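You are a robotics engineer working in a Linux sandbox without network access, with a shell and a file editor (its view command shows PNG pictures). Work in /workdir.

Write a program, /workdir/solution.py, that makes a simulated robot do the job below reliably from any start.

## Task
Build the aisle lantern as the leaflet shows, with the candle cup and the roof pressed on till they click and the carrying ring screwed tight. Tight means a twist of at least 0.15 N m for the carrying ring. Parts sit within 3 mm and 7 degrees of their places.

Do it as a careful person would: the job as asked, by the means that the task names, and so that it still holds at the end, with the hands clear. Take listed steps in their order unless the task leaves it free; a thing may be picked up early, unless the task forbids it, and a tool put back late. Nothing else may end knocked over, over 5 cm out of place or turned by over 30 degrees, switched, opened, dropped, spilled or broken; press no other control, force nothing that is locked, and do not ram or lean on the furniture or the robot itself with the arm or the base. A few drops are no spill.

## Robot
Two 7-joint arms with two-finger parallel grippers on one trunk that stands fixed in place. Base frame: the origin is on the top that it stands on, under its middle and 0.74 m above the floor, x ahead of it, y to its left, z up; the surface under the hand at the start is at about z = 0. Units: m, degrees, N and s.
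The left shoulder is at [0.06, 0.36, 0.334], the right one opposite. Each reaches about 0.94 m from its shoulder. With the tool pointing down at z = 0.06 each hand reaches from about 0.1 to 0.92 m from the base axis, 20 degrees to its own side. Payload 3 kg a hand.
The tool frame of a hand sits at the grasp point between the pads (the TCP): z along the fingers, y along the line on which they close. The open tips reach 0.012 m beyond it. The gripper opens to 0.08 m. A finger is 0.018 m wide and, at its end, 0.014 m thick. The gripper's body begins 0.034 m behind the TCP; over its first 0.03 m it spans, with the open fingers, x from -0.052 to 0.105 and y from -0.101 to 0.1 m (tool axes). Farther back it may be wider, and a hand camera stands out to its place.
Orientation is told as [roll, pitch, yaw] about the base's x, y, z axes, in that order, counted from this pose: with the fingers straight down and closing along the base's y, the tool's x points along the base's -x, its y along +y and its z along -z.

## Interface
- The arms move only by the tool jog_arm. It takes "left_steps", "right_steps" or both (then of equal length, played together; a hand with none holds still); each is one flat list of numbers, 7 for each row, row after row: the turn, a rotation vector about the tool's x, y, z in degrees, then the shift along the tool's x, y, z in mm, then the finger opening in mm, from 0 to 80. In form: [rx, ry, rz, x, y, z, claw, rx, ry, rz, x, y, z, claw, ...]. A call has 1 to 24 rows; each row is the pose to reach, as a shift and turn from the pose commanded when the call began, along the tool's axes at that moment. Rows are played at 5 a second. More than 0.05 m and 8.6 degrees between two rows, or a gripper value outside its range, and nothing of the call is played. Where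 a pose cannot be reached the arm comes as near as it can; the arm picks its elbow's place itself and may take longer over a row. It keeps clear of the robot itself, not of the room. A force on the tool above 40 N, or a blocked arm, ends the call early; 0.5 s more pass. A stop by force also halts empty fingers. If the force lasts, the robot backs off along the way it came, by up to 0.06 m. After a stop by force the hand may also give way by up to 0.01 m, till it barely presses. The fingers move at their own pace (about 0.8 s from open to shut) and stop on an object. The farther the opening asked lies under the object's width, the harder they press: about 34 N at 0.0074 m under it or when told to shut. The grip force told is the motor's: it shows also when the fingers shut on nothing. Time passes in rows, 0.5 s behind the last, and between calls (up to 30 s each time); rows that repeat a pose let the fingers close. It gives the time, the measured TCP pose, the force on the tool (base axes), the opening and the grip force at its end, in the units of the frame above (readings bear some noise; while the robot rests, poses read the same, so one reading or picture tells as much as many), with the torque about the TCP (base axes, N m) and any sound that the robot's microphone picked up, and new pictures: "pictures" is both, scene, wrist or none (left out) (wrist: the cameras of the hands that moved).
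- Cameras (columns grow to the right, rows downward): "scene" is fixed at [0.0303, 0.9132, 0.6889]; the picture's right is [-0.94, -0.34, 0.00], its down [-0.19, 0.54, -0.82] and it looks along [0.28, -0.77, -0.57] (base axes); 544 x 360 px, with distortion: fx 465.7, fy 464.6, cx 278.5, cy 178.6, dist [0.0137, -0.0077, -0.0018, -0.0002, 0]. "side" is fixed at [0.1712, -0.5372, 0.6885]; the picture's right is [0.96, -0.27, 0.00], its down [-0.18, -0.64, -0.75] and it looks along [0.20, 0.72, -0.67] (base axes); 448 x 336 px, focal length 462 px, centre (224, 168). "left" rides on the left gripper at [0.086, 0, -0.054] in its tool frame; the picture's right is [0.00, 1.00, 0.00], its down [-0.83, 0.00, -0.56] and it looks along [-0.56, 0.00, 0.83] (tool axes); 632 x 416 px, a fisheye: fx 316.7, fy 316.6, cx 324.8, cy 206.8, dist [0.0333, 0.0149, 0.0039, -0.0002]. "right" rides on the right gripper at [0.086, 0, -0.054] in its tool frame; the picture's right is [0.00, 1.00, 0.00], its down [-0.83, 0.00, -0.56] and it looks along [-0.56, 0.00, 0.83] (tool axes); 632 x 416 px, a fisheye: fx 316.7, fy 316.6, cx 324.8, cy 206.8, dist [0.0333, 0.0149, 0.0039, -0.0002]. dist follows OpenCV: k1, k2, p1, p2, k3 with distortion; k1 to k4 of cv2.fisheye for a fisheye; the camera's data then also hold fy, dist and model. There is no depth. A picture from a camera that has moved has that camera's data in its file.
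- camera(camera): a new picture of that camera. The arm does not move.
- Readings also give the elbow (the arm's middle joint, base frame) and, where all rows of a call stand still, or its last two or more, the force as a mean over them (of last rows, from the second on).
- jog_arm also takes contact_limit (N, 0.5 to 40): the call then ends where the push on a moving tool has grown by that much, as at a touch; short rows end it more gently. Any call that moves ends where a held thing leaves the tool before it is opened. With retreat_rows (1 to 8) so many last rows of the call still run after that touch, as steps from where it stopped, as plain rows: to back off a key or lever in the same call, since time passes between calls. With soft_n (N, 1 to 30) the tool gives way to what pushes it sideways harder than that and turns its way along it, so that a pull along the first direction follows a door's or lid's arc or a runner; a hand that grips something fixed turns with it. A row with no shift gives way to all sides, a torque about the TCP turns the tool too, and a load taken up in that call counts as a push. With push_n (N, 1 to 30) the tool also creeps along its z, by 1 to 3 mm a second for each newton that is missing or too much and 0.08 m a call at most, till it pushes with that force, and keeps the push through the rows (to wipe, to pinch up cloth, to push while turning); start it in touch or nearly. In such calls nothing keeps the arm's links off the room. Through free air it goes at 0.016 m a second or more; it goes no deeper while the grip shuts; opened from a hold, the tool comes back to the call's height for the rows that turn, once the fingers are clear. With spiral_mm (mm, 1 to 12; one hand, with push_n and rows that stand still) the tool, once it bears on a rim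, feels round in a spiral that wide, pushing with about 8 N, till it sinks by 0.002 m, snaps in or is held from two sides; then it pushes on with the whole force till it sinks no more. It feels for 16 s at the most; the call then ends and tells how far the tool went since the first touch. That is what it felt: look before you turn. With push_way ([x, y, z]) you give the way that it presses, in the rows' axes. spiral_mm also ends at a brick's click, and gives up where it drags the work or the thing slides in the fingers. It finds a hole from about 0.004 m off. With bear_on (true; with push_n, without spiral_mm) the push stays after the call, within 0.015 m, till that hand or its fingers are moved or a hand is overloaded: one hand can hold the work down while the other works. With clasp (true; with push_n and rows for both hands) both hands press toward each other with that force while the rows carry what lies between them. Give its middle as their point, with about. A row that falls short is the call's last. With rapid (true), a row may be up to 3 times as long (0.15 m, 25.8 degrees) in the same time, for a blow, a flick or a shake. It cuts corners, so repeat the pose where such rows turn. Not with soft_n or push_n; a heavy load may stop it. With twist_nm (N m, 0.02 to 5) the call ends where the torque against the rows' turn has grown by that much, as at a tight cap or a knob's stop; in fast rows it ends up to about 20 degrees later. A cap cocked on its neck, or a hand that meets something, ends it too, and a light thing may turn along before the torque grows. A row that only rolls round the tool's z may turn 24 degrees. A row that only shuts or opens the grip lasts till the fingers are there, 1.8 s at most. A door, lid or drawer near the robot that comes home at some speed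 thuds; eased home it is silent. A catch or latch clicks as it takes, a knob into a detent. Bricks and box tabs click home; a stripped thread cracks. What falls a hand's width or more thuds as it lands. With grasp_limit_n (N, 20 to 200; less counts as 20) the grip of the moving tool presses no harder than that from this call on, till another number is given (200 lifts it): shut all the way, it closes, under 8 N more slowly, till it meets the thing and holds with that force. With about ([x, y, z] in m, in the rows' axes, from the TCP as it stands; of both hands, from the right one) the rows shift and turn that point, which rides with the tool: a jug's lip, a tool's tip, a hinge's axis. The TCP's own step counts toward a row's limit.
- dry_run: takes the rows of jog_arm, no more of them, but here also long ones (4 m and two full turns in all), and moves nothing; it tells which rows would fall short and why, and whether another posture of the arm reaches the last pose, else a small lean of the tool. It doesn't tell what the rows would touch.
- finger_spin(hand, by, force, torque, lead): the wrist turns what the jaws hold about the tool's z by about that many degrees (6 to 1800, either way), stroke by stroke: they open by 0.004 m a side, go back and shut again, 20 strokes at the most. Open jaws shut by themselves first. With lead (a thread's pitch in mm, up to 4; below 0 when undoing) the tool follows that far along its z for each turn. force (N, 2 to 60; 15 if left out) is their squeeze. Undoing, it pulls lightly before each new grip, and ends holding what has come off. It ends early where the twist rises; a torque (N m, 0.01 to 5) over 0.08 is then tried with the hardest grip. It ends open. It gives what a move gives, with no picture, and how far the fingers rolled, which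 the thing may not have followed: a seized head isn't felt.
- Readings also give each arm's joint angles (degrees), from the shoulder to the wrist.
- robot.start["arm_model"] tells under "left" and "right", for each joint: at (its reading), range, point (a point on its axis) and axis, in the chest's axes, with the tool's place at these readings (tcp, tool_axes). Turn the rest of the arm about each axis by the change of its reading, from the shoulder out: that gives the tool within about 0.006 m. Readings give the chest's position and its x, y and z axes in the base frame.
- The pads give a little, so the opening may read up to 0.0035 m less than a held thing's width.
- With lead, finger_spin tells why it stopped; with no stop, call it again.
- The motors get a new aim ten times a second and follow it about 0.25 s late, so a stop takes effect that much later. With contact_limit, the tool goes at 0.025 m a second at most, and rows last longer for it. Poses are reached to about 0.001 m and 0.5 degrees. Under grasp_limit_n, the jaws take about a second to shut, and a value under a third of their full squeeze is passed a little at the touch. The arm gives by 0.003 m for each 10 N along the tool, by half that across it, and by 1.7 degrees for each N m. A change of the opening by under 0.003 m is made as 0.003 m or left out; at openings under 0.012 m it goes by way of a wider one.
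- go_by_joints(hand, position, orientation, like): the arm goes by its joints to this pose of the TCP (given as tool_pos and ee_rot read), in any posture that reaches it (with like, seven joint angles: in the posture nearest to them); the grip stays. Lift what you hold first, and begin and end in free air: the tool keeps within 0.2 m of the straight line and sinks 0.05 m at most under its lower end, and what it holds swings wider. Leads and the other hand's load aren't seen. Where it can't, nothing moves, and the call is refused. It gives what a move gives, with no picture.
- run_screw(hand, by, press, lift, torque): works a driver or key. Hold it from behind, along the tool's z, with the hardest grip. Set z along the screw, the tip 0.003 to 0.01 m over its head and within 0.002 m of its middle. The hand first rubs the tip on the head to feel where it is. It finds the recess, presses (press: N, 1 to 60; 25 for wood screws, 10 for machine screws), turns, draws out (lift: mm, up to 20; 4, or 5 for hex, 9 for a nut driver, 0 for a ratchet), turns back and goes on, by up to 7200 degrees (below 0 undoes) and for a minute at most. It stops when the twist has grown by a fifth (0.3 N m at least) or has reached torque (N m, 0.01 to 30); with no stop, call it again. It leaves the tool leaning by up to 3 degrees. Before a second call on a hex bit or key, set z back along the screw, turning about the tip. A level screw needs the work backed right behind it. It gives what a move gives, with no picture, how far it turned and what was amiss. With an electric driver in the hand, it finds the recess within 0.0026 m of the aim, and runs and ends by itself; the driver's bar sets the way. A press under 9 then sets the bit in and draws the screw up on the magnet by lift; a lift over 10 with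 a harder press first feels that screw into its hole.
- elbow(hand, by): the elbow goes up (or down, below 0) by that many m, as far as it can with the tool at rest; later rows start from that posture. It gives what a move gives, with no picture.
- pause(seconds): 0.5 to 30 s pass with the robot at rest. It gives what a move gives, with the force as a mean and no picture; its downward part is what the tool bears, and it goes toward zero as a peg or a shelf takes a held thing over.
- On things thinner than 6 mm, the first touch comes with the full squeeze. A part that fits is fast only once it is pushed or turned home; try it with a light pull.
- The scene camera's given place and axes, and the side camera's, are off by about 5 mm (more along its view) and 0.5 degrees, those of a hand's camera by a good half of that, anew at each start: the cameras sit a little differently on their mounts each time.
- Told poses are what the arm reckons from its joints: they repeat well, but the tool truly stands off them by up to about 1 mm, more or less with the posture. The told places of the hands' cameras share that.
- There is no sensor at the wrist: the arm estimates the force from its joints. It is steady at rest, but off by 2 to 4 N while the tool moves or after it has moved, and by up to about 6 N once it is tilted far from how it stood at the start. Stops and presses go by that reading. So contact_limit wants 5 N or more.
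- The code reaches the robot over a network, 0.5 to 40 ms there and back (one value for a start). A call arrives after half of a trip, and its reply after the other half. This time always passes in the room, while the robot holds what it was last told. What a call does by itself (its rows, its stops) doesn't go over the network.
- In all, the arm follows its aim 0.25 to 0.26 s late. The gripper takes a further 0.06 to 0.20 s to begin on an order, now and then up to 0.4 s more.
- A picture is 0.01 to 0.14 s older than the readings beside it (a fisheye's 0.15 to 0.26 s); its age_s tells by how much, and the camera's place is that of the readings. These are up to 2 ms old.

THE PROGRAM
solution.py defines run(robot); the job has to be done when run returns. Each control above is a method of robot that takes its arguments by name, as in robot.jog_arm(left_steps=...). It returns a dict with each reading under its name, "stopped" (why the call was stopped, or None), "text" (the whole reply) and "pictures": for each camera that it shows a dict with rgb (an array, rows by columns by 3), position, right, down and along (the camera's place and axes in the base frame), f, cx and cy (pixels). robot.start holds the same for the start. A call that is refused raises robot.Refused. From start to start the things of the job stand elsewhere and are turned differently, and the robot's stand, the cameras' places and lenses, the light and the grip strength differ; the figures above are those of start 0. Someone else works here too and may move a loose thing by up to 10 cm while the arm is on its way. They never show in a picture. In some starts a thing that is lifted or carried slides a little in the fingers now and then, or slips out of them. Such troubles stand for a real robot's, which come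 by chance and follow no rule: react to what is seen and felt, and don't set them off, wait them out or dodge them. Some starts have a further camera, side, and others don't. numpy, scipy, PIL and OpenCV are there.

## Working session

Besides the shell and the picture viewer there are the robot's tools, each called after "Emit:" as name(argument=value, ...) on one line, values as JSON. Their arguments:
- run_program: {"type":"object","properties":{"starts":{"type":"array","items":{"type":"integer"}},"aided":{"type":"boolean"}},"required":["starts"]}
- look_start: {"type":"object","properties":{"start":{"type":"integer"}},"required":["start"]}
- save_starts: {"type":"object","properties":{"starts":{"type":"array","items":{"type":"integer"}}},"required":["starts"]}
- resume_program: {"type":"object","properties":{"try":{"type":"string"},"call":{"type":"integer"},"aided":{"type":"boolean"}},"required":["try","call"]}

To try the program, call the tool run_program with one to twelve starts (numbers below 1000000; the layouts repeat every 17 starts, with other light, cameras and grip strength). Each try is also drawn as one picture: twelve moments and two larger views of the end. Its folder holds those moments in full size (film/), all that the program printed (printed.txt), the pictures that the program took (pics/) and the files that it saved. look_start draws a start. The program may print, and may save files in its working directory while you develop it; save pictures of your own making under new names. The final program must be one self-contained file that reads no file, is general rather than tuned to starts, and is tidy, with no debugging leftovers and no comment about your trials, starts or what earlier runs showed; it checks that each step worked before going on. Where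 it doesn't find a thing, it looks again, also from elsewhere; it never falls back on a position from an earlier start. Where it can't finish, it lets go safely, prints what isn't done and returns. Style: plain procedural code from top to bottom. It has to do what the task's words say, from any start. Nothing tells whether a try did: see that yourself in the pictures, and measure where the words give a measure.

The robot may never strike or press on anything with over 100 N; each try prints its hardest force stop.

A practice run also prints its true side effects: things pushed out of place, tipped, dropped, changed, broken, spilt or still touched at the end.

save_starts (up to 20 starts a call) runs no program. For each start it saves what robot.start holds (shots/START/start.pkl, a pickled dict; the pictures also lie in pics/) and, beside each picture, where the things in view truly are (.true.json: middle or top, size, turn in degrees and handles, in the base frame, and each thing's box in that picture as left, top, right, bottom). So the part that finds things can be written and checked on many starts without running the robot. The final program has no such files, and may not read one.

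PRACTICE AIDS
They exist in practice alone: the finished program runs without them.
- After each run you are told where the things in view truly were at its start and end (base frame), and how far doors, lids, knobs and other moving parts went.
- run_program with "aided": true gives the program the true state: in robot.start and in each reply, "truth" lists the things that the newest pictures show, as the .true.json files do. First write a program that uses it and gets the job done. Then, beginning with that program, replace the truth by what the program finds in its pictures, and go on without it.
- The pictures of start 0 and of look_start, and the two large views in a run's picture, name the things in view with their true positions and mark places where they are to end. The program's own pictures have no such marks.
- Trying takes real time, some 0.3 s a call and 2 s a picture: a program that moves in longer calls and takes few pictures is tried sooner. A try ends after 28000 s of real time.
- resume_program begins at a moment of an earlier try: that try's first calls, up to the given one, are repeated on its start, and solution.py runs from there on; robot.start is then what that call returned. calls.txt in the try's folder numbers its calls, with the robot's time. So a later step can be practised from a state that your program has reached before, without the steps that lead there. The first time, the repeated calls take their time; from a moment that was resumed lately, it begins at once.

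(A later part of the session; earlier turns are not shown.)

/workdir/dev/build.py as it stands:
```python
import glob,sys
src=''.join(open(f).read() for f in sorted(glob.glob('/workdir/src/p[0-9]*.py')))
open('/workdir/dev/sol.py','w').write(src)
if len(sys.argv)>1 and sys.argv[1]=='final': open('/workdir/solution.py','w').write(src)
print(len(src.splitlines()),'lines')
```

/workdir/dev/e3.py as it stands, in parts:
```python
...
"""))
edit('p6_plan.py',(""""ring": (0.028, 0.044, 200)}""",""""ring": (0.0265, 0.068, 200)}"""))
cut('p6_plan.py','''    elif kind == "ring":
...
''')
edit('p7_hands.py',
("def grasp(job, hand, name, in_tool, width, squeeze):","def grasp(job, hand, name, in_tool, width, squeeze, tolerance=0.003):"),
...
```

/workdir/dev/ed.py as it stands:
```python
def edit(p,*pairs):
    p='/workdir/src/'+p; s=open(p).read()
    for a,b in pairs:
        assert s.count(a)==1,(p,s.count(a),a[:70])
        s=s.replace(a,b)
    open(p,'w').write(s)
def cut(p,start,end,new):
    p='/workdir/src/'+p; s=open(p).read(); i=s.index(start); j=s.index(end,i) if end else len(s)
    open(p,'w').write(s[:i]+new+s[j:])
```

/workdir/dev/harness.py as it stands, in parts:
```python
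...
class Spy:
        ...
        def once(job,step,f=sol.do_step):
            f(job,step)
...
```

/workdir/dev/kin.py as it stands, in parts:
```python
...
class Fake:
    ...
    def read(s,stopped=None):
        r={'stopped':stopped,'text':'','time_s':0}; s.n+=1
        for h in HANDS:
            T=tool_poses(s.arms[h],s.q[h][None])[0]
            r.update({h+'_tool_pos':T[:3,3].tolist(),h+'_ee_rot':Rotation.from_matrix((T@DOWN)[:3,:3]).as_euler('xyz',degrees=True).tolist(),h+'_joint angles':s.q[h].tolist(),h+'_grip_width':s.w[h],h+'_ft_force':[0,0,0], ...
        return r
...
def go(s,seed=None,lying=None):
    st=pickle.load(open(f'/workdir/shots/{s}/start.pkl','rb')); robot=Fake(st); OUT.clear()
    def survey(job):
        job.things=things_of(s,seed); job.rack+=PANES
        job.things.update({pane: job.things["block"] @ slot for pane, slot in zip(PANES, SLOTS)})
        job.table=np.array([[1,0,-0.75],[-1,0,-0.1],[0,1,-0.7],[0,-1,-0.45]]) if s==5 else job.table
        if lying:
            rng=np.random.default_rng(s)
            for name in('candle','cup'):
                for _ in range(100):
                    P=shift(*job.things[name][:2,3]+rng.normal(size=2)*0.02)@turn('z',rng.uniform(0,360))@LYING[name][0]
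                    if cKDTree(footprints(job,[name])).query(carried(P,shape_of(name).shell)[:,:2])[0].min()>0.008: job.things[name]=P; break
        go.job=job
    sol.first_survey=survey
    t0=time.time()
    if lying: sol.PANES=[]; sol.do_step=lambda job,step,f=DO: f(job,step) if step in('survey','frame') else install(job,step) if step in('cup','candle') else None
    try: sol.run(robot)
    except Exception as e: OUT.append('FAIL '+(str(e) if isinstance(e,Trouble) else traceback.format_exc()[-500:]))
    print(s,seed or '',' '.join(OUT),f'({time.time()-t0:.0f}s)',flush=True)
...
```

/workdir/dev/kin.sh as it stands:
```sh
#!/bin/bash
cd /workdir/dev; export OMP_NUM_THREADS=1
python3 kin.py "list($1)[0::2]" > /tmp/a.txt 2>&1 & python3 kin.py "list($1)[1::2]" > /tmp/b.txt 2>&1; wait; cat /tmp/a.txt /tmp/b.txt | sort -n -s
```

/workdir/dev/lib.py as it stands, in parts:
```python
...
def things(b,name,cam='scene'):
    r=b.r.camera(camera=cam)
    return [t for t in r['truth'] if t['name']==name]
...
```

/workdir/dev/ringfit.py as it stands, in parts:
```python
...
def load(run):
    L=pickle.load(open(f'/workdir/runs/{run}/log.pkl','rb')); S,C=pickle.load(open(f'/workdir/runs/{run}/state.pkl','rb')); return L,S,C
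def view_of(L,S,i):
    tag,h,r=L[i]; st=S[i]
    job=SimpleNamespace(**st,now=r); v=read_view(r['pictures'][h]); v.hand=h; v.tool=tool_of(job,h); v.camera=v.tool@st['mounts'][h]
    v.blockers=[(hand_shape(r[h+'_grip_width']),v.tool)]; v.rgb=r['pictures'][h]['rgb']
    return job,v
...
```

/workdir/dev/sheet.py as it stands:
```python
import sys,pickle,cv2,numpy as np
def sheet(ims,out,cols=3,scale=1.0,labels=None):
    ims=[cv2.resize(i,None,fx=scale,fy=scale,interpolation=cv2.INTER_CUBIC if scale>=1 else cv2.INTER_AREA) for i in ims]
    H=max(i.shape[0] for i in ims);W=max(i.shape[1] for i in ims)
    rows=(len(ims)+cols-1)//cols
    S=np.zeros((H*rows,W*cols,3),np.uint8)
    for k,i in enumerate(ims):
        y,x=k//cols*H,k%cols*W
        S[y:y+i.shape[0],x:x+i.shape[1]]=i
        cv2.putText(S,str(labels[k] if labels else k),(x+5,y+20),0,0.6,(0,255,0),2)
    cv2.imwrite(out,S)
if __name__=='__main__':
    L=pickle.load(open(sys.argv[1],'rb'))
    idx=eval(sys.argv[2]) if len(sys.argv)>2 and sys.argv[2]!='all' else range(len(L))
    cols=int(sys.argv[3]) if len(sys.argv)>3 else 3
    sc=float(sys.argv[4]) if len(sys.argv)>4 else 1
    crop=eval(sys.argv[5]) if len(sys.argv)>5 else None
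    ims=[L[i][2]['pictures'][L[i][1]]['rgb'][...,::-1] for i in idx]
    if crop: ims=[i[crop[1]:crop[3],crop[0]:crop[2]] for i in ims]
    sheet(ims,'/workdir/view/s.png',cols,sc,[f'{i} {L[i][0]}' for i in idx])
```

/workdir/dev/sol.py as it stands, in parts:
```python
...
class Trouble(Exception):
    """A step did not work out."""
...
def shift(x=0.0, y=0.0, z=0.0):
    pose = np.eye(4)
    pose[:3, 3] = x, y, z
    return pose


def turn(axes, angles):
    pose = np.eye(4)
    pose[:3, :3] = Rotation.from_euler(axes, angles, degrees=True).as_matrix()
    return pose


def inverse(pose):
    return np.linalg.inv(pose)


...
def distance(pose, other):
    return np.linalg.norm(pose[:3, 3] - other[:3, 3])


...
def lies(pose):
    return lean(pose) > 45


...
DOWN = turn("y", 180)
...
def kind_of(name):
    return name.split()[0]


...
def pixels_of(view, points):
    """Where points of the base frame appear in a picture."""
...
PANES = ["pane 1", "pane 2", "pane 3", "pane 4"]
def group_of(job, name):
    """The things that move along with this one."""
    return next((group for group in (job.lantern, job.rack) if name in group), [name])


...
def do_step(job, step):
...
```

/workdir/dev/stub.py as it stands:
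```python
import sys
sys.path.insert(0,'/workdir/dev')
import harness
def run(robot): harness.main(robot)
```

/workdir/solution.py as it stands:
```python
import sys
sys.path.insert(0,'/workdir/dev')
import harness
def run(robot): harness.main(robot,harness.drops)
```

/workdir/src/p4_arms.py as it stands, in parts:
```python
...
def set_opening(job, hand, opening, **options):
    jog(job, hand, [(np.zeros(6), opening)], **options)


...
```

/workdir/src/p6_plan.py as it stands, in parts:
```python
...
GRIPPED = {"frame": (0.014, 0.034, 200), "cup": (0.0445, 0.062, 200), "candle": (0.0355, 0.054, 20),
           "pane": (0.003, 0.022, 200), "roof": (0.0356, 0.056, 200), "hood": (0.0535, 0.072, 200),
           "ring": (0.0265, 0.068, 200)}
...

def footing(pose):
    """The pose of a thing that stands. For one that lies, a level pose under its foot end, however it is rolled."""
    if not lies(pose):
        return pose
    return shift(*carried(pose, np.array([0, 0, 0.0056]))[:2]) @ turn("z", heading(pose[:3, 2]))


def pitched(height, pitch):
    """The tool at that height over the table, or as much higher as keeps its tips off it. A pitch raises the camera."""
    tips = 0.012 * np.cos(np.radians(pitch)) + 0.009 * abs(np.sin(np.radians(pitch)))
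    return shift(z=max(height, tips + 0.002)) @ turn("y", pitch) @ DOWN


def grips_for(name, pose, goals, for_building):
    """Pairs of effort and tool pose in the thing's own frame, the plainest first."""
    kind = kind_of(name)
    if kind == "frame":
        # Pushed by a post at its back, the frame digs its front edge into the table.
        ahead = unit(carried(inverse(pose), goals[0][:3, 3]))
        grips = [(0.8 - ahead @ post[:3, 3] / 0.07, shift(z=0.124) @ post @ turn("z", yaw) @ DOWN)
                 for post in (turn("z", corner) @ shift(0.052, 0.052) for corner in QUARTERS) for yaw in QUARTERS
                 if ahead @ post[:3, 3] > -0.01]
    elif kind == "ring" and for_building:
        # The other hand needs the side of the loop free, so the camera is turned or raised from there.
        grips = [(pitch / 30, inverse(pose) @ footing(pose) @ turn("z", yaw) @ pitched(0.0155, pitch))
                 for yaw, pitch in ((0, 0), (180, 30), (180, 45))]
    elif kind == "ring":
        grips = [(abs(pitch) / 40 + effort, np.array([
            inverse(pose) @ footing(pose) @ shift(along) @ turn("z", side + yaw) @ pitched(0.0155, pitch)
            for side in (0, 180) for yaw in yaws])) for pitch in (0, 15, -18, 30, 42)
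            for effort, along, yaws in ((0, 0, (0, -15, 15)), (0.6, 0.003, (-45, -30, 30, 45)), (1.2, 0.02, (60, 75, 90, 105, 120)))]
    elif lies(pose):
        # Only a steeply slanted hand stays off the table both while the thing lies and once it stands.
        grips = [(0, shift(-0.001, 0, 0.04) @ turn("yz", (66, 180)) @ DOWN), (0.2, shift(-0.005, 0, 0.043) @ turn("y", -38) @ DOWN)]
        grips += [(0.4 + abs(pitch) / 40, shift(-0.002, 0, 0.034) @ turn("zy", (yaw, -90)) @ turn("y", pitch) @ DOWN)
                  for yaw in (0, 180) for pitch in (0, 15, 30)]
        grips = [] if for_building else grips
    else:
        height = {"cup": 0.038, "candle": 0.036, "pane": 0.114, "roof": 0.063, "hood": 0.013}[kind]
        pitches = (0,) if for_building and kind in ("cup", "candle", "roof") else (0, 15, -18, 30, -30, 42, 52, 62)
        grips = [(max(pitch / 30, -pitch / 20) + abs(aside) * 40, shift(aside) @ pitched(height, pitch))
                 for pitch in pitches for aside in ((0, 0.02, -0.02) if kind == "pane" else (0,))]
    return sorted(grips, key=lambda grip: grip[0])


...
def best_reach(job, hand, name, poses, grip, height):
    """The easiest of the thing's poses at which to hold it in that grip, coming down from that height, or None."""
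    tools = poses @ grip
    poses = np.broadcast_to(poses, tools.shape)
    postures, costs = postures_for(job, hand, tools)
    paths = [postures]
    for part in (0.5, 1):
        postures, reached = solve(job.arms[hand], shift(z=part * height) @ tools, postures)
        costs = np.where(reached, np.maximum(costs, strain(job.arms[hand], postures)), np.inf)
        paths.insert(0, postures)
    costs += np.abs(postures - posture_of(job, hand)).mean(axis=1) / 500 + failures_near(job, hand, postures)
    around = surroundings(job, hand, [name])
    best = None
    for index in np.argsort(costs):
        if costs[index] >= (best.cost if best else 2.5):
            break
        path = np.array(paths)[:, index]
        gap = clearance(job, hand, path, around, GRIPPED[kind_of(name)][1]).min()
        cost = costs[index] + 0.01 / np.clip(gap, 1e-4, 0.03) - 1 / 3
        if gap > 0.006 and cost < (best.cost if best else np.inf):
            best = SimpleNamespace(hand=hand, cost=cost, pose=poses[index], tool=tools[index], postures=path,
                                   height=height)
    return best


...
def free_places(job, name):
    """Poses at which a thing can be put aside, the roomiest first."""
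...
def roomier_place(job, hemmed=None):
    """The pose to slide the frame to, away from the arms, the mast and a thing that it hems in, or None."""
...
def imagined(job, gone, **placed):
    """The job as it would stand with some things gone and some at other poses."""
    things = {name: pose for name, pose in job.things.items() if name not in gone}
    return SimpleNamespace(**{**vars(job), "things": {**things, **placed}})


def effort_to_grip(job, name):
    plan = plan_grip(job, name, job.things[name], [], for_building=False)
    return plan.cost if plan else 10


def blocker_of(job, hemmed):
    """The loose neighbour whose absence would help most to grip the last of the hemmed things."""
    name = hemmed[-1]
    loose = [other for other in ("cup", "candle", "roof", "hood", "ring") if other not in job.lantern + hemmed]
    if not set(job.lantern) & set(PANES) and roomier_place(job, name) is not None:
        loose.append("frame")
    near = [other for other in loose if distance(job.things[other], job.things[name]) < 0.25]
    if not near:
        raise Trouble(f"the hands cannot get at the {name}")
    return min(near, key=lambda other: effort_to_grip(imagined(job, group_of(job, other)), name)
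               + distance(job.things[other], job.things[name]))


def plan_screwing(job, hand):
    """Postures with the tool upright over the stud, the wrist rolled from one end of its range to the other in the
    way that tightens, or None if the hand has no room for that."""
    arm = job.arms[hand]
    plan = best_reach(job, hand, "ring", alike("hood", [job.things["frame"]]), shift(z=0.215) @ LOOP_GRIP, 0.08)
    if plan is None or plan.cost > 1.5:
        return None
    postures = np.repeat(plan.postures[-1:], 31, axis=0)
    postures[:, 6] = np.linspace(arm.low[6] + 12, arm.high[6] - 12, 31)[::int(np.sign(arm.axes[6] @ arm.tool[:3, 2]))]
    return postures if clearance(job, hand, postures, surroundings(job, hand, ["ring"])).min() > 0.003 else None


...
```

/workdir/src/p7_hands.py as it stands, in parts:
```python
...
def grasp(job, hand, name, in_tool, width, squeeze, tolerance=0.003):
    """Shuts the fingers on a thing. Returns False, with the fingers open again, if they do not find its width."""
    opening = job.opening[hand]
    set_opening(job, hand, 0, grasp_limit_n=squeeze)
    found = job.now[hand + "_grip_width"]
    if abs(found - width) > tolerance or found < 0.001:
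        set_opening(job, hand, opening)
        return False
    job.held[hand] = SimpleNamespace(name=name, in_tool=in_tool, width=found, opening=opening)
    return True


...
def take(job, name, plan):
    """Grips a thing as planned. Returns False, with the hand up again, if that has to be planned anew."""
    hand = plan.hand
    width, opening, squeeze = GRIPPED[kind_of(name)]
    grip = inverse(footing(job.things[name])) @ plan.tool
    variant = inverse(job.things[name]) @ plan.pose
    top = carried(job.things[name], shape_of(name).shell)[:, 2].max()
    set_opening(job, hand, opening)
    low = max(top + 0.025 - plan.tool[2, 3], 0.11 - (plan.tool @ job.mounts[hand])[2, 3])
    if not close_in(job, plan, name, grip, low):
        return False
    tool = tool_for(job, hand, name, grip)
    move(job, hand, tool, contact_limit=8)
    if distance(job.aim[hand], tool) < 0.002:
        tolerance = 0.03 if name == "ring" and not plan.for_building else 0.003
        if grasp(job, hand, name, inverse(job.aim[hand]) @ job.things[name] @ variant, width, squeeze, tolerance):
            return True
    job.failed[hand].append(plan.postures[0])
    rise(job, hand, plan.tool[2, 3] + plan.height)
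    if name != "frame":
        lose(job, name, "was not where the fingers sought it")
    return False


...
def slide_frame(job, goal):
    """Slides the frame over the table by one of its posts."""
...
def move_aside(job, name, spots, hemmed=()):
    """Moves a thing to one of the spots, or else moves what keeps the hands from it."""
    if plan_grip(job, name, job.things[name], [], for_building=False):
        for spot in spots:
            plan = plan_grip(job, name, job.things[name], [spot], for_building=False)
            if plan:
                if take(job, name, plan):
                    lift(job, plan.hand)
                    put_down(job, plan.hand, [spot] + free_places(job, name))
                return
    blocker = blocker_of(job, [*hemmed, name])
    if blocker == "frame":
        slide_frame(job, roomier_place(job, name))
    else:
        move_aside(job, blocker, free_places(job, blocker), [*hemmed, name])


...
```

```bash
kill -- -$(cat /tmp/bash_jobs.1000/b46e88079f11/pid); cd /workdir/dev; python3 - <<'EOF'
from ed import *
cut('p6_plan.py','''    elif kind == "ring" and for_building:''','''    else:
        height = {"cup": 0.038''','''    elif kind == "ring" and for_building:
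        # The other hand needs the side of the loop free, so the camera is turned or raised from there.
        grips = [(pitch / 30, inverse(pose) @ footing(pose) @ turn("z", yaw) @ pitched(0.0155, pitch))
                 for yaw, pitch in ((0, 0), (180, 30), (180, 45))]
    elif lies(pose) and for_building:
        grips = []
    elif lies(pose) or kind == "ring":
        # From aslant the closing fingers turn the thing to suit themselves.
        height, thick, middle = {"ring": (0.0155, 0.001, 0.02), "candle": (0.02, 0.019, 0.019), "cup": (0.024, 0.028, 0.019)}[kind]
        grips = [(abs(pitch) / 40 + effort, np.array([
            inverse(pose) @ footing(pose) @ shift(along) @ turn("z", side + yaw) @ pitched(height, pitch)
            for side in (0, 180) for yaw in yaws])) for pitch in (0, 15, -18, 30, 42)
            for effort, along, yaws in ((0, thick, (0, -15, 15)), (0.6, thick, (-45, -30, 30, 45)), (1.2, middle, (60, 75, 90, 105, 120)))]
        if kind != "ring":
            # Only a steeply slanted hand stays off the table both while the thing lies and once it is stood up.
            grips += [(0, shift(-0.001, 0, 0.04) @ turn("yz", (66, 180)) @ DOWN), (0, shift(-0.005, 0, 0.043) @ turn("y", -38) @ DOWN)]
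''')
edit('p6_plan.py',('''def footing(pose):''','''def opening_for(name, pose):
    return 0.076 if lies(pose) and name != "ring" else GRIPPED[kind_of(name)][1]


def footing(pose):'''),
('around, GRIPPED[kind_of(name)][1]).min()','around, opening_for(name, poses[index])).min()'))
cut('p6_plan.py','def blocker_of(','def plan_screwing(','''def blocker_of(job, hemmed):
    """The loose neighbour whose absence would help most to grip the last of the hemmed things, and where it can go."""
    name = hemmed[-1]
    apart = {other: distance(pose, job.things[name]) for other, pose in job.things.items()}
    places = {other: [spot for spot in free_places(job, other) if distance(spot, job.things[name]) > apart[other] + 0.04]
              for other in ("cup", "candle", "roof", "hood", "ring") if other not in job.lantern + hemmed}
    if not set(job.lantern) & set(PANES) and roomier_place(job, name) is not None:
        places["frame"] = [roomier_place(job, name)]
    near = [other for other in places if places[other] and apart[other] < 0.25]
    if not near:
        raise Trouble(f"the hands cannot get at the {name}")
    blocker = min(near, key=lambda other: effort_to_grip(imagined(job, group_of(job, other)), name) + apart[other])
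    return blocker, places[blocker]


''')
edit('p7_hands.py',('''    blocker = blocker_of(job, [*hemmed, name])
    if blocker == "frame":
        slide_frame(job, roomier_place(job, name))
    else:
        move_aside(job, blocker, free_places(job, blocker), [*hemmed, name])
''','''    blocker, places = blocker_of(job, [*hemmed, name])
    if blocker == "frame":
        slide_frame(job, places[0])
    else:
        move_aside(job, blocker, places, [*hemmed, name])
'''),
('''    width, opening, squeeze = GRIPPED[kind_of(name)]
''','''    width, _, squeeze = GRIPPED[kind_of(name)]
'''),('''    set_opening(job, hand, opening)
    low = max''','''    set_opening(job, hand, opening_for(name, plan.pose))
    low = max'''),
('''tolerance = 0.03 if name == "ring" and not plan.for_building else 0.003''','''tolerance = 0.03 if lies(plan.pose) and not plan.for_building else 0.003'''))
s=open('kin.py').read()
s=s.replace("    t0=time.time()\n","    t0=time.time()\n    def once(job,step): sol.do_step(job,step); return True\n    sol.persist=once\n",1)
open('kin.py','w').write(s)
EOF
python3 build.py; timeout 570 ./kin.sh "[(s,None,1) for s in (0,3,4,5,6,10,12,14,15,16)]" >/dev/null; cat /tmp/a.txt /tmp/b.txt | cut -c1-260
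```

```text
1936 lines
0  fr:r-0.2/-0 cu:r0.7/-0 > cu:r0.9/-14 > cu:r0.6/-0 ca:r1.5/-24 > ca:r0.7/-0 (48s)
4  fr:l-0.1/-0 cu:r1.6/30 > cu:r0.9/-14 > cu:l0.6/-0 ca:r0.7/-0 > ca:r2.3/52 > ca:r0.8/-0 (168s)
6  fr:r0.2/-0 cu:r0.9/-0 > cu:r0.9/-14 > cu:r0.6/-0 ca:l2.7/52 > ca:r0.7/-0 (44s)
12  cu:r3.0/-18 > cu:l0.9/-14 > cu:r0.6/-0 ca:r0.9/15 > ca:r1.5/-24 > ca:r0.7/-0 (175s)
3  cu:r2.1/-18 > cu:r1.3/42 > cu:l0.6/-0 ca:r0.3/-0 > ca:l1.6/-24 > FAIL the candle was not where the fingers sought it (295s)
5  ho:r0.3/-0 > fr:l-0.0/-0 ro:l0.6/15 > FAIL the hands cannot get at the candle (47s)
10  fr:r-0.2/-0 cu:l1.1/-0 > cu:l1.5/-14 > cu:r1.0/-0 ca:r2.2/52 > ca:r1.1/-0 (72s)
```

```bash
cd /workdir; sed 's/harness.main(robot)/harness.main(robot,harness.tumble)/' dev/stub.py > solution.py; cat solution.py
```

```text
import sys
sys.path.insert(0,'/workdir/dev')
import harness
def run(robot): harness.main(robot,harness.tumble)
```

Emit:
run_program(starts=[52,53,58,59,60,63,65,66], aided=true)

```text
start 52: the program ran to its end; ended at 1814 s after 890 calls; force stops 0; side effects: none; picture: runs/026_start52/film.png
truly, at the start (base frame, m): lantern frame middle [0.324, 0.023, 0.072], turned 5.0 degrees; votive candle middle [0.218, 0.204, 0.026], turned 6.0 degrees; lantern pane middle [0.38, -0.096, 0.07], turned 5.0 degrees; lantern pane middle [0.384, -0.14, 0.07], turned 5.0 degrees; lantern pane middle [0.388, -0.191, 0.07], turned 5.0 degrees; lantern pane middle [0.392, -0.236, 0.07], turned 5.0 degrees; chimney hood middle [0.19, -0.112, 0.006], turned 166.0 degrees; candle cup middle [0.393, 0.176, 0.024], turned 132.0 degrees; lantern roof middle [0.356, 0.386, 0.046], turned 158.0 degrees; carrying ring middle [0.49, -0.063, 0.01], turned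 41.0 degrees; leaflet middle [0.618, 0.239, 0.133], turned -97.0 degrees; pane block middle [0.386, -0.166, 0.016], turned -85.0 degrees
truly, at the end (base frame, m): lantern frame middle [0.324, 0.023, 0.072], turned 5.0 degrees; votive candle middle [0.323, 0.023, 0.077], turned -34.0 degrees; lantern pane middle [0.38, -0.096, 0.07], turned 5.0 degrees; lantern pane middle [0.384, -0.14, 0.07], turned 5.0 degrees; lantern pane middle [0.396, -0.275, 0.027], turned 5.0 degrees; lantern pane middle [0.329, -0.029, 0.08], turned 5.0 degrees; chimney hood middle [0.19, -0.112, 0.006], turned 166.0 degrees; candle cup middle [0.324, 0.023, 0.042], turned -11.0 degrees; lantern roof middle [0.356, 0.386, 0.046], turned 158.0 degrees; carrying ring middle [0.49, -0.063, 0.01], turned 41.0 degrees; leaflet middle [0.618, 0.239, 0.133], turned -97.0 degrees; pane block middle [0.386, -0.166, 0.016], turned -85.0 degrees

start 53: the program ran to its end; ended at 1269 s after 657 calls; force stops 0; side effects: none; picture: runs/026_start53/film.png
truly, at the start (base frame, m): lantern frame middle [0.267, 0.106, 0.072], turned 96.0 degrees; votive candle middle [0.214, 0.272, 0.026], turned -41.0 degrees; lantern pane middle [0.368, -0.018, 0.07], turned 11.0 degrees; lantern pane middle [0.376, -0.062, 0.07], turned 11.0 degrees; lantern pane middle [0.385, -0.112, 0.07], turned 11.0 degrees; lantern pane middle [0.394, -0.156, 0.07], turned 11.0 degrees; chimney hood middle [0.1, -0.148, 0.006], turned 169.0 degrees; candle cup middle [0.444, 0.169, 0.024], turned 180.0 degrees; lantern roof middle [0.388, 0.368, 0.046], turned 11.0 degrees; carrying ring middle [0.078, 0.142, 0.01], turned -131.0 degrees; leaflet middle [0.591, 0.45, 0.133], turned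 -90.0 degrees; pane block middle [0.381, -0.087, 0.016], turned -79.0 degrees
truly, at the end (base frame, m): lantern frame middle [0.392, 0.093, 0.072], turned 92.0 degrees; votive candle middle [0.392, 0.092, 0.077], turned 130.0 degrees; lantern pane middle [0.367, -0.016, 0.07], turned 11.0 degrees; lantern pane middle [0.376, -0.061, 0.07], turned 11.0 degrees; lantern pane middle [0.391, 0.145, 0.08], turned 2.0 degrees; lantern pane middle [0.34, 0.09, 0.08], turned 92.0 degrees; chimney hood middle [0.1, -0.148, 0.006], turned 169.0 degrees; candle cup middle [0.392, 0.093, 0.042], turned -145.0 degrees; lantern roof middle [0.388, 0.368, 0.046], turned 11.0 degrees; carrying ring middle [0.078, 0.142, 0.01], turned -131.0 degrees; pane block middle [0.381, -0.087, 0.016], turned -79.0 degrees; leaflet middle [0.591, 0.45, 0.133], turned -90.0 degrees

start 58: the program ran to its end; ended at 2834 s after 1264 calls; force stops 0; side effects: none; picture: runs/026_start58/film.png
truly, at the start (base frame, m): lantern frame middle [0.412, 0.17, 0.072], turned 90.0 degrees; votive candle middle [0.406, 0.391, 0.026], turned -103.0 degrees; lantern pane middle [0.378, -0.005, 0.07], turned 4.0 degrees; lantern pane middle [0.381, -0.05, 0.07], turned 4.0 degrees; lantern pane middle [0.384, -0.101, 0.07], turned 4.0 degrees; lantern pane middle [0.387, -0.145, 0.07], turned 4.0 degrees; chimney hood middle [0.466, -0.244, 0.006], turned 63.0 degrees; candle cup middle [0.226, 0.107, 0.024], turned 136.0 degrees; lantern roof middle [0.267, 0.324, 0.046], turned -93.0 degrees; carrying ring middle [0.497, -0.023, 0.01], turned 74.0 degrees; leaflet middle [0.609, 0.511, 0.133], turned -78.0 degrees; pane block middle [0.383, -0.075, 0.016], turned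 -86.0 degrees
truly, at the end (base frame, m): lantern frame middle [0.412, 0.17, 0.072], turned 90.0 degrees; votive candle middle [0.411, 0.387, 0.031], turned -105.0 degrees; lantern pane middle [0.378, -0.005, 0.07], turned 4.0 degrees; lantern pane middle [0.381, -0.05, 0.07], turned 4.0 degrees; lantern pane middle [0.384, -0.101, 0.07], turned 4.0 degrees; lantern pane middle [0.387, -0.145, 0.07], turned 4.0 degrees; chimney hood middle [0.466, -0.244, 0.006], turned 63.0 degrees; candle cup middle [0.412, 0.17, 0.042], turned -128.0 degrees; lantern roof middle [0.267, 0.324, 0.046], turned -93.0 degrees; carrying ring middle [0.497, -0.023, 0.01], turned 74.0 degrees; leaflet middle [0.609, 0.511, 0.133], turned -78.0 degrees

start 59: the program ran to its end; ended at 958 s after 497 calls; force stops 0; side effects: none; picture: runs/026_start59/film.png
truly, at the start (base frame, m): lantern frame middle [0.288, 0.005, 0.072], turned -102.0 degrees; votive candle middle [0.503, 0.137, 0.026], turned -175.0 degrees; lantern pane middle [0.457, -0.048, 0.07], turned -2.0 degrees; lantern pane middle [0.455, -0.093, 0.07], turned -2.0 degrees; lantern pane middle [0.453, -0.144, 0.07], turned -2.0 degrees; lantern pane middle [0.451, -0.189, 0.07], turned -2.0 degrees; chimney hood middle [0.285, -0.227, 0.006], turned -51.0 degrees; candle cup middle [0.312, 0.38, 0.024], turned 56.0 degrees; lantern roof middle [0.369, 0.262, 0.046], turned -82.0 degrees; carrying ring middle [0.236, 0.163, 0.01], turned -176.0 degrees; leaflet middle [0.641, 0.372, 0.133], turned -89.0 degrees; pane block middle [0.454, -0.118, 0.016], turned -92.0 degrees
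truly, at the end (base frame, m): lantern frame middle [0.288, 0.005, 0.072], turned -102.0 degrees; votive candle middle [0.288, 0.004, 0.077], turned 68.0 degrees; lantern pane middle [0.457, -0.048, 0.07], turned -2.0 degrees; lantern pane middle [0.455, -0.092, 0.07], turned -2.0 degrees; lantern pane middle [0.339, -0.005, 0.08], turned 78.0 degrees; lantern pane middle [0.238, 0.016, 0.08], turned 78.0 degrees; chimney hood middle [0.285, -0.227, 0.006], turned -51.0 degrees; candle cup middle [0.288, 0.005, 0.042], turned -61.0 degrees; lantern roof middle [0.37, 0.261, 0.046], turned -81.0 degrees; carrying ring middle [0.236, 0.163, 0.01], turned -176.0 degrees; pane block middle [0.454, -0.118, 0.016], turned -92.0 degrees

start 60: the program ran to its end; ended at 387 s after 173 calls; force stops 0; side effects: none; picture: runs/026_start60/film.png
truly, at the start (base frame, m): lantern frame middle [0.402, 0.195, 0.072], turned 60.0 degrees; votive candle middle [0.236, 0.281, 0.026], turned -180.0 degrees; lantern pane middle [0.247, 0.019, 0.07], turned 27.0 degrees; lantern pane middle [0.267, -0.021, 0.07], turned 27.0 degrees; lantern pane middle [0.291, -0.066, 0.07], turned 27.0 degrees; lantern pane middle [0.311, -0.106, 0.07], turned 27.0 degrees; chimney hood middle [0.194, 0.135, 0.006], turned 5.0 degrees; candle cup middle [0.169, 0.266, 0.024], turned -135.0 degrees; lantern roof middle [0.282, 0.447, 0.046], turned 0.0 degrees; carrying ring middle [0.413, -0.015, 0.01], turned -127.0 degrees; leaflet middle [0.551, 0.544, 0.133], turned -88.0 degrees
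truly, at the end (base frame, m): lantern frame middle [0.402, 0.195, 0.072], turned 60.0 degrees; votive candle middle [0.585, 0.025, 0.018], turned -90.0 degrees; lantern pane middle [0.247, 0.019, 0.07], turned 27.0 degrees; lantern pane middle [0.267, -0.021, 0.07], turned 27.0 degrees; lantern pane middle [0.291, -0.066, 0.07], turned 27.0 degrees; lantern pane middle [0.311, -0.106, 0.07], turned 27.0 degrees; chimney hood middle [0.479, -0.149, 0.006], turned -40.0 degrees; candle cup middle [0.181, 0.304, 0.021], turned 142.0 degrees; lantern roof middle [0.361, -0.31, 0.046], turned 0.0 degrees; carrying ring middle [0.413, -0.015, 0.01], turned -127.0 degrees; pane block middle [0.279, -0.043, 0.016], turned -63.0 degrees

start 63: the program ran to its end; ended at 345 s after 152 calls; force stops 0; side effects: none; picture: runs/026_start63/film.png
truly, at the start (base frame, m): lantern frame middle [0.332, 0.133, 0.072], turned -9.0 degrees; votive candle middle [0.209, 0.204, 0.026], turned 94.0 degrees; lantern pane middle [0.305, 0.006, 0.07], turned -1.0 degrees; lantern pane middle [0.304, -0.038, 0.07], turned -1.0 degrees; lantern pane middle [0.303, -0.089, 0.07], turned -1.0 degrees; lantern pane middle [0.302, -0.134, 0.07], turned -1.0 degrees; chimney hood middle [0.48, 0.199, 0.006], turned -50.0 degrees; candle cup middle [0.214, 0.307, 0.024], turned 98.0 degrees; lantern roof middle [0.398, 0.35, 0.046], turned 145.0 degrees; carrying ring middle [0.145, 0.119, 0.01], turned 70.0 degrees; leaflet middle [0.651, 0.334, 0.133], turned -89.0 degrees; pane block middle [0.303, -0.064, 0.016], turned -91.0 degrees
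truly, at the end (base frame, m): lantern frame middle [0.332, 0.133, 0.072], turned -9.0 degrees; votive candle middle [0.505, -0.05, 0.018], turned 92.0 degrees; lantern pane middle [0.305, 0.006, 0.07], turned -1.0 degrees; lantern pane middle [0.304, -0.038, 0.07], turned -1.0 degrees; lantern pane middle [0.303, -0.089, 0.07], turned -1.0 degrees; lantern pane middle [0.302, -0.134, 0.07], turned -1.0 degrees; chimney hood middle [0.48, 0.199, 0.006], turned -50.0 degrees; candle cup middle [0.197, 0.381, 0.021], turned 5.0 degrees; lantern roof middle [0.499, -0.25, 0.046], turned 90.0 degrees; carrying ring middle [0.145, 0.119, 0.01], turned 70.0 degrees; pane block middle [0.303, -0.064, 0.016], turned -91.0 degrees

start 65: the program ran to its end; ended at 1758 s after 755 calls; force stops 0; side effects: none; picture: runs/026_start65/film.png
truly, at the start (base frame, m): lantern frame middle [0.353, 0.166, 0.072], turned 40.0 degrees; votive candle middle [0.318, 0.339, 0.026], turned 69.0 degrees; lantern pane middle [0.233, 0.031, 0.07], turned -36.0 degrees; lantern pane middle [0.207, -0.005, 0.07], turned -36.0 degrees; lantern pane middle [0.176, -0.047, 0.07], turned -36.0 degrees; lantern pane middle [0.15, -0.082, 0.07], turned -36.0 degrees; chimney hood middle [0.426, -0.066, 0.006], turned -48.0 degrees; candle cup middle [0.504, 0.135, 0.024], turned 4.0 degrees; lantern roof middle [0.52, 0.347, 0.046], turned -15.0 degrees; carrying ring middle [0.136, 0.074, 0.01], turned 63.0 degrees; leaflet middle [0.701, 0.105, 0.133], turned -138.0 degrees
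truly, at the end (base frame, m): lantern frame middle [0.354, 0.166, 0.072], turned 40.0 degrees; votive candle middle [0.353, 0.166, 0.077], turned -14.0 degrees; lantern pane middle [0.233, 0.031, 0.07], turned -36.0 degrees; lantern pane middle [0.207, -0.004, 0.07], turned -36.0 degrees; lantern pane middle [0.393, 0.199, 0.08], turned -50.0 degrees; lantern pane middle [0.387, 0.126, 0.08], turned 40.0 degrees; chimney hood middle [0.426, -0.066, 0.006], turned -48.0 degrees; candle cup middle [0.354, 0.166, 0.042], turned 119.0 degrees; lantern roof middle [0.52, 0.347, 0.046], turned -15.0 degrees; carrying ring middle [0.136, 0.074, 0.01], turned 63.0 degrees; leaflet middle [0.701, 0.105, 0.133], turned -138.0 degrees; pane block middle [0.191, -0.026, 0.016], turned -126.0 degrees

start 66: the program ran to its end; ended at 1087 s after 580 calls; force stops 0; side effects: none; picture: runs/026_start66/film.png
truly, at the start (base frame, m): lantern frame middle [0.228, 0.106, 0.072], turned -159.0 degrees; votive candle middle [0.159, 0.243, 0.026], turned -155.0 degrees; lantern pane middle [0.386, 0.097, 0.07], turned 2.0 degrees; lantern pane middle [0.388, 0.053, 0.07], turned 2.0 degrees; lantern pane middle [0.391, 0.001, 0.07], turned 2.0 degrees; lantern pane middle [0.393, -0.043, 0.07], turned 2.0 degrees; chimney hood middle [0.381, -0.217, 0.006], turned 179.0 degrees; candle cup middle [0.29, 0.31, 0.024], turned -50.0 degrees; lantern roof middle [0.26, 0.488, 0.046], turned 19.0 degrees; carrying ring middle [0.467, -0.16, 0.01], turned 95.0 degrees; leaflet middle [0.636, 0.463, 0.133], turned -87.0 degrees; pane block middle [0.389, 0.027, 0.016], turned -88.0 degrees
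truly, at the end (base frame, m): lantern frame middle [0.245, -0.037, 0.072], turned -158.0 degrees; votive candle middle [0.244, -0.038, 0.077], turned 7.0 degrees; lantern pane middle [0.386, 0.099, 0.07], turned 2.0 degrees; lantern pane middle [0.388, 0.054, 0.07], turned 2.0 degrees; lantern pane middle [0.293, -0.018, 0.08], turned 112.0 degrees; lantern pane middle [0.226, 0.011, 0.08], turned 22.0 degrees; chimney hood middle [0.381, -0.217, 0.006], turned 179.0 degrees; candle cup middle [0.245, -0.037, 0.042], turned 94.0 degrees; lantern roof middle [0.26, 0.488, 0.046], turned 19.0 degrees; carrying ring middle [0.467, -0.16, 0.01], turned 95.0 degrees; pane block middle [0.389, 0.027, 0.016], turned -88.0 degrees
```

```bash
cd /workdir; for s in 52 53 58 59 60 63 65 66; do echo == $s; grep -E "^(take|FOUND|GAVE|right|cup:|candle:|pane .:|Trace|[A-Za-z]*Error|END)" runs/026_start$s/trace.txt | sed 's/ was dropped on purpose/ DROP/' | awk '!/FOUND.*lean 0.*(, 0\)\]|\[\])/ && !/DROP/ && !/^take.*lean 0 -> True/' | cut -c1-150 | uniq | head -24; done
```

```text
== 52
FOUND cup lean 80 at [0.404 0.14  0.022] head -116 [([0.404, 0.139, 0.021], 114.0, 80)]
take cup left cost 1.4 lean 18 -> True 0.0437 t 168.5
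take cup right cost 1.1 lean 14 -> True 0.0438 t 219.3
FOUND candle lean 90 at [0.199 0.209 0.018] head -16 [([0.198, 0.209, 0.018], 75.0, 90)]
take candle right cost 1.8 lean 24 -> True 0.0351 t 371.0
FOUND pane 1 lean 27 at [ 0.39  -0.21   0.084] head 95 [([0.391, -0.21, 0.084], 5.0, 27)]
pane 1: the pane 1 did not stay between the fingers
FOUND pane 1 lean 27 at [ 0.391 -0.21   0.084] head 95 [([0.391, -0.21, 0.084], 5.0, 27)]
pane 1: the pane 1 did not stay between the fingers
FOUND pane 1 lean 27 at [ 0.39  -0.21   0.084] head 95 [([0.39, -0.21, 0.084], 5.0, 27)]
pane 1: the pane 1 did not stay between the fingers
pane 2: cannot find the pane 2
GAVE UP pane 2 [([0.396, -0.275, 0.027], 5.0, 115)]
END calls 890 pics 210 sim 1814.1 real 2805 cpu 415
== 53
FOUND cup lean 80 at [0.442 0.227 0.022] head -160 [([0.441, 0.227, 0.021], -73.0, 80)]
take cup right cost 1.2 lean 14 -> True 0.0437 t 216.7
cup: the right arm has no way there: it found no way there; nothing moved
cup: the cup cannot be set in with this grip
FOUND candle lean 90 at [0.234 0.242 0.018] head -47 [([0.234, 0.242, 0.018], 47.0, 90)]
take candle right cost 1.7 lean 24 -> True 0.035 t 495.9
FOUND pane 1 lean 27 at [ 0.39  -0.131  0.084] head 100 [([0.392, -0.131, 0.084], 11.0, 27)]
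pane 1: the pane 1 did not stay between the fingers
FOUND pane 1 lean 27 at [ 0.39  -0.131  0.084] head 100 [([0.39, -0.131, 0.084], 11.0, 27)]
pane 1: the pane 1 did not stay between the fingers
FOUND pane 2 lean 27 at [ 0.38  -0.084  0.084] head 100 [([0.387, -0.083, 0.084], 11.0, 27)]
pane 2: the pane 2 did not stay between the fingers
FOUND pane 2 lean 27 at [ 0.38  -0.084  0.084] head 100 [([0.387, -0.083, 0.084], 11.0, 27)]
pane 2: the pane 2 did not stay between the fingers
END calls 656 pics 142 sim 1268.6 real 2204 cpu 361
== 58
take cup right cost 0.5 lean 0 -> False 0.0622 t 79.6
FOUND cup lean 80 at [0.142 0.03  0.022] head -96 [([0.143, 0.03, 0.021], -13.0, 80)]
take cup left cost 2.2 lean 15 -> True 0.0481 t 183.1
take cup right cost 1.1 lean 42 -> True 0.0444 t 239.2
FOUND candle lean 0 at [0.4   0.393 0.025] head -139 [([0.411, 0.387, 0.031], -105.0, 34)]
take candle left cost 1.2 lean 0 -> False 0.0544 t 369.1
take candle left cost 2.8 lean 52 -> False 0.0766 t 388.3
take candle left cost 1.3 lean 0 -> False 0.0536 t 398.6
take candle left cost 2.0 lean 24 -> False 0.0755 t 414.4
take candle left cost 1.1 lean 0 -> False 0.0555 t 419.4
take candle left cost 0.8 lean 0 -> False 0.0755 t 477.3
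take candle left cost 1.2 lean 0 -> False 0.0555 t 514.2
take candle left cost 1.2 lean 0 -> False 0.0555 t 550.2
take candle left cost 1.2 lean 0 -> False 0.0555 t 586.4
take candle left cost 1.2 lean 0 -> False 0.0555 t 623.0
take candle left cost 1.2 lean 0 -> False 0.0555 t 628.2
take candle right cost 1.6 lean 24 -> False 0.0766 t 677.4
candle: cannot get hold of the candle
take candle left cost 1.2 lean 0 -> False 0.0555 t 684.0
take candle left cost 2.8 lean 52 -> False 0.0755 t 703.3
take candle left cost 0.8 lean 0 -> False 0.0755 t 743.9
take candle left cost 1.2 lean 0 -> False 0.0559 t 776.8
take candle left cost 1.2 lean 0 -> False 0.0559 t 781.8
take candle left cost 2.9 lean 52 -> False 0.0759 t 800.9
== 59
FOUND cup lean 80 at [0.303 0.344 0.022] head -110 [([0.303, 0.343, 0.023], 26.0, 68)]
take cup right cost 1.0 lean 14 -> True 0.0443 t 225.1
FOUND candle lean 90 at [0.488 0.133 0.018] head -165 [([0.487, 0.133, 0.018], 104.0, 90)]
take candle left cost 2.1 lean 24 -> True 0.035 t 391.9
FOUND pane 1 lean 27 at [ 0.45  -0.162  0.084] head 88 [([0.451, -0.163, 0.084], -2.0, 27)]
pane 1: the pane 1 did not stay between the fingers
FOUND pane 1 lean 27 at [ 0.451 -0.162  0.084] head 88 [([0.451, -0.163, 0.084], -2.0, 27)]
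pane 1: the pane 1 did not stay between the fingers
FOUND pane 2 lean 27 at [ 0.458 -0.114  0.084] head 88 [([0.459, -0.115, 0.084], -2.0, 27)]
pane 2: the pane 2 did not stay between the fingers
END calls 497 pics 106 sim 957.6 real 1585 cpu 192
== 60
take cup right cost 1.9 lean 18 -> True 0.0435 t 88.4
FOUND cup lean 80 at [0.18  0.312 0.022] head 3 [([0.18, 0.311, 0.021], 119.0, 80)]
FOUND candle lean 90 at [0.258 0.259 0.018] head -21 [([0.258, 0.259, 0.018], -111.0, 90)]
take roof left cost 1.6 lean 30 -> True 0.0359 t 337.3
cup: the hands cannot get at the cup
GAVE UP cup [([0.181, 0.304, 0.021], 142.0, 80)]
END calls 173 pics 32 sim 386.6 real 754 cpu 116
== 63
take cup right cost 1.7 lean 18 -> True 0.0444 t 92.0
FOUND cup lean 80 at [0.197 0.38  0.022] head 80 [([0.197, 0.381, 0.021], 5.0, 80)]
FOUND candle lean 90 at [0.223 0.191 0.018] head -45 [([0.222, 0.191, 0.018], 45.0, 90)]
take candle right cost 2.6 lean 18 -> True 0.0577 t 249.2
cup: the hands cannot get at the cup
GAVE UP cup [([0.197, 0.381, 0.021], 5.0, 80)]
END calls 152 pics 28 sim 344.9 real 704 cpu 115
== 65
FOUND cup lean 80 at [0.495 0.143 0.022] head 116 [([0.495, 0.143, 0.021], 10.0, 80)]
take cup left cost 0.9 lean 15 -> True 0.0468 t 230.6
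take cup right cost 1.2 lean 42 -> True 0.0445 t 287.4
FOUND candle lean 90 at [0.334 0.334 0.018] head -15 [([0.335, 0.335, 0.018], 75.0, 90)]
take candle left cost 1.9 lean 30 -> False 0.0757 t 460.0
take candle right cost 1.8 lean 15 -> False 0.0764 t 503.6
take candle left cost 2.0 lean 30 -> False 0.0757 t 556.6
take candle right cost 1.8 lean 15 -> False 0.0764 t 600.2
take candle left cost 2.0 lean 30 -> False 0.0757 t 653.5
take candle right cost 1.8 lean 15 -> False 0.0764 t 696.8
take candle left cost 2.0 lean 30 -> False 0.0757 t 749.9
take candle right cost 1.8 lean 15 -> False 0.0764 t 793.3
take candle left cost 1.9 lean 30 -> True 0.0577 t 849.3
take candle right cost 1.5 lean 24 -> True 0.0351 t 902.7
FOUND pane 1 lean 27 at [ 0.166 -0.062  0.084] head 54 [([0.165, -0.063, 0.084], -36.0, 27)]
pane 1: the pane 1 did not stay between the fingers
FOUND pane 1 lean 27 at [ 0.167 -0.063  0.084] head 54 [([0.166, -0.063, 0.084], -36.0, 27)]
pane 1: the pane 1 did not stay between the fingers
FOUND pane 1 lean 27 at [ 0.167 -0.063  0.084] head 53 [([0.167, -0.064, 0.084], -36.0, 27)]
pane 1: the pane 1 did not stay between the fingers
FOUND pane 2 lean 27 at [ 0.195 -0.023  0.084] head 54 [([0.194, -0.024, 0.084], -36.0, 27)]
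pane 2: the pane 2 did not stay between the fingers
FOUND pane 2 lean 27 at [ 0.193 -0.022  0.084] head 53 [([0.192, -0.023, 0.084], -36.0, 27)]
pane 2: the pane 2 did not stay between the fingers
== 66
FOUND cup lean 80 at [0.448 0.212 0.022] head 19 [([0.448, 0.211, 0.021], -73.0, 80)]
take cup left cost 1.2 lean 14 -> True 0.0441 t 244.4
take candle right cost 1.7 lean 18 -> True 0.0355 t 337.0
FOUND candle lean 90 at [0.162 0.226 0.018] head -61 [([0.162, 0.226, 0.018], -151.0, 90)]
take candle right cost 1.8 lean 24 -> True 0.0351 t 426.4
FOUND pane 1 lean 27 at [ 0.391 -0.017  0.084] head 92 [([0.392, -0.018, 0.084], 2.0, 27)]
pane 1: the pane 1 did not stay between the fingers
FOUND pane 1 lean 27 at [ 0.394 -0.017  0.084] head 92 [([0.395, -0.018, 0.084], 2.0, 27)]
pane 1: the pane 1 did not stay between the fingers
FOUND pane 1 lean 27 at [ 0.394 -0.017  0.084] head 92 [([0.395, -0.018, 0.084], 2.0, 27)]
pane 1: the pane 1 did not stay between the fingers
FOUND pane 2 lean 27 at [0.391 0.031 0.084] head 92 [([0.392, 0.03, 0.084], 2.0, 27)]
pane 2: the pane 2 did not stay between the fingers
FOUND pane 2 lean 27 at [0.39  0.03  0.084] head 92 [([0.391, 0.03, 0.084], 2.0, 27)]
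pane 2: the pane 2 did not stay between the fingers
END calls 580 pics 125 sim 1087.4 real 1802 cpu 204
```

```bash
cd /workdir; grep -A22 "FOUND candle lean 90" runs/026_start65/trace.txt | cut -c1-150; grep -B8 -A10 "no way there" runs/026_start53/trace.txt | cut -c1-170; cd dev; python3 - <<'EOF'
from ringfit import *
for s in (52,53,59,65,66):
    L,S,C=load(f'026_start{s}'); print(s,[(t['tilt']) for l in L[-30:] for t in l[2]['truth'] if 'candle' in t['name']][-2:])
EOF
```

```text
FOUND candle lean 90 at [0.334 0.334 0.018] head -15 [([0.335, 0.335, 0.018], 75.0, 90)]
  #39 look l candle moved 1.0 err(-25.1,6.8,26.0;0)
  #40 look l candle moved 73.7 err(22.2,-6.4,26.0;0)
take candle left cost 1.9 lean 30 -> False 0.0757 t 460.0
  #41 look r candle moved 72.8 err(-24.1,6.8,26.0;0)
take candle right cost 1.8 lean 15 -> False 0.0764 t 503.6
  #42 look l candle moved 0.8 err(-24.6,6.3,26.0;0)
  #43 look l candle moved 73.2 err(22.3,-6.4,26.0;0)
take candle left cost 2.0 lean 30 -> False 0.0757 t 556.6
  #44 look r candle moved 72.8 err(-24.1,6.7,26.0;0)
take candle right cost 1.8 lean 15 -> False 0.0764 t 600.2
  #45 look l candle moved 0.7 err(-24.5,6.4,26.0;0)
  #46 look l candle moved 73.4 err(22.4,-6.4,26.0;0)
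take candle left cost 2.0 lean 30 -> False 0.0757 t 653.5
  #47 look r candle moved 72.7 err(-23.8,6.6,26.0;0)
take candle right cost 1.8 lean 15 -> False 0.0764 t 696.8
  #48 look l candle moved 1.0 err(-24.9,6.6,26.0;0)
  #49 look l candle moved 73.7 err(22.4,-6.4,26.0;0)
take candle left cost 2.0 lean 30 -> False 0.0757 t 749.9
  #50 look r candle moved 72.8 err(-23.9,6.6,26.0;0)
take candle right cost 1.8 lean 15 -> False 0.0764 t 793.3
  #51 look l candle moved 1.1 err(-24.9,6.6,26.0;0)
  #52 look l candle moved 0.4 err(-25.1,6.6,26.0;0)
FOUND cup lean 80 at [0.442 0.227 0.022] head -160 [([0.441, 0.227, 0.021], -73.0, 80)]
  #14 look l cup moved 2.9 err(20.9,8.9,21.0;0)
  #15 look l cup moved 2.0 err(20.3,7.6,21.0;0)
take cup left cost 0.2 lean 0 -> True 0.0468 t 165.0
put down
  #18 look r cup moved 2.0 err(-22.9,-1.4,21.0;0)
  #19 look r cup moved 2.2 err(-21.3,-1.7,21.0;0)
take cup right cost 1.2 lean 14 -> True 0.0437 t 216.7
cup: the right arm has no way there: it found no way there; nothing moved
put down
cup: the cup cannot be set in with this grip
  #23 look r cup moved 2.6 err(1.2,-1.3,-0.0;0)
  #24 look r cup moved 0.6 err(0.9,-0.8,-0.0;0)
take cup right cost 0.6 lean 0 -> True 0.045 t 265.8
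  #25 look r frame moved 2.5 err(0.8,0.3,-0.5;-0) | cup err(0.6,0.4,-0.1;0)
  #26 look r frame moved 1.0 err(0.1,0.6,-0.5;-0) | cup err(0.5,0.4,-0.2;0)
cup down 0.0017 [0.4, -0.5, 2.5] False
  #27 look r frame moved 0.3 err(0.3,0.4,-0.5;-0) | cup err(0.3,-0.3,0.7;0)
cup seated [0.  0.2 1.7] [ 0.2 -0.   0.2]
52 [180, 0]
53 [0, 0]
59 [0, 0]
65 [0, 0]
66 [0, 0]
```

```bash
cd /workdir/dev; python3 - <<'EOF'
from ringfit import *
from sheet import sheet
ims=[];labs=[]
for run,idx in (('026_start65',(39,40,41)),('026_start52',range(200)),('026_start53',range(200)),('026_start59',range(200)),('026_start66',range(200)),('026_start63',range(200))):
    L,S,C=load(run); n=0
    for i in idx:
        if i>=len(L) or 'take candle' not in L[i][0]: continue
        t=[t for t in L[i][2]['truth'] if 'candle' in t['name'] and 'cup' not in t['name']]
        if not t or t[0]['tilt']!=90: continue
        job,v=view_of(L,S,i); c=np.array(t[0]['centre']); p=pixels_of(v,c).astype(int); r=int(0.045*316/np.linalg.norm(c-v.camera[:3,3])); im=np.pad(v.rgb[...,::-1],((300,300),(300,300),(0,0))); p=p+300
        ims.append(cv2.resize(im[p[1]-r:p[1]+r,p[0]-r:p[0]+r],(220,220),interpolation=cv2.INTER_CUBIC)); labs.append(f'{run[-2:]}/{i}')
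sheet(ims[:14],'/workdir/view/s.png',7,1,labs)
L,S,C=load('026_start52'); print([(i,t['tilt']) for i,l in enumerate(L) for t in l[2]['truth'] if t['name']=='votive candle'][25:60:3],[(i,t['tilt']) for i,l in enumerate(L) for t in l[2]['truth'] if t['name']=='votive candle'][-1])
EOF
```

```text
[(25, 0), (28, 0), (31, 90), (34, 90), (37, 178), (40, 180), (43, 180), (46, 180), (49, 180), (52, 180), (55, 180), (58, 180)] (209, 180)
```

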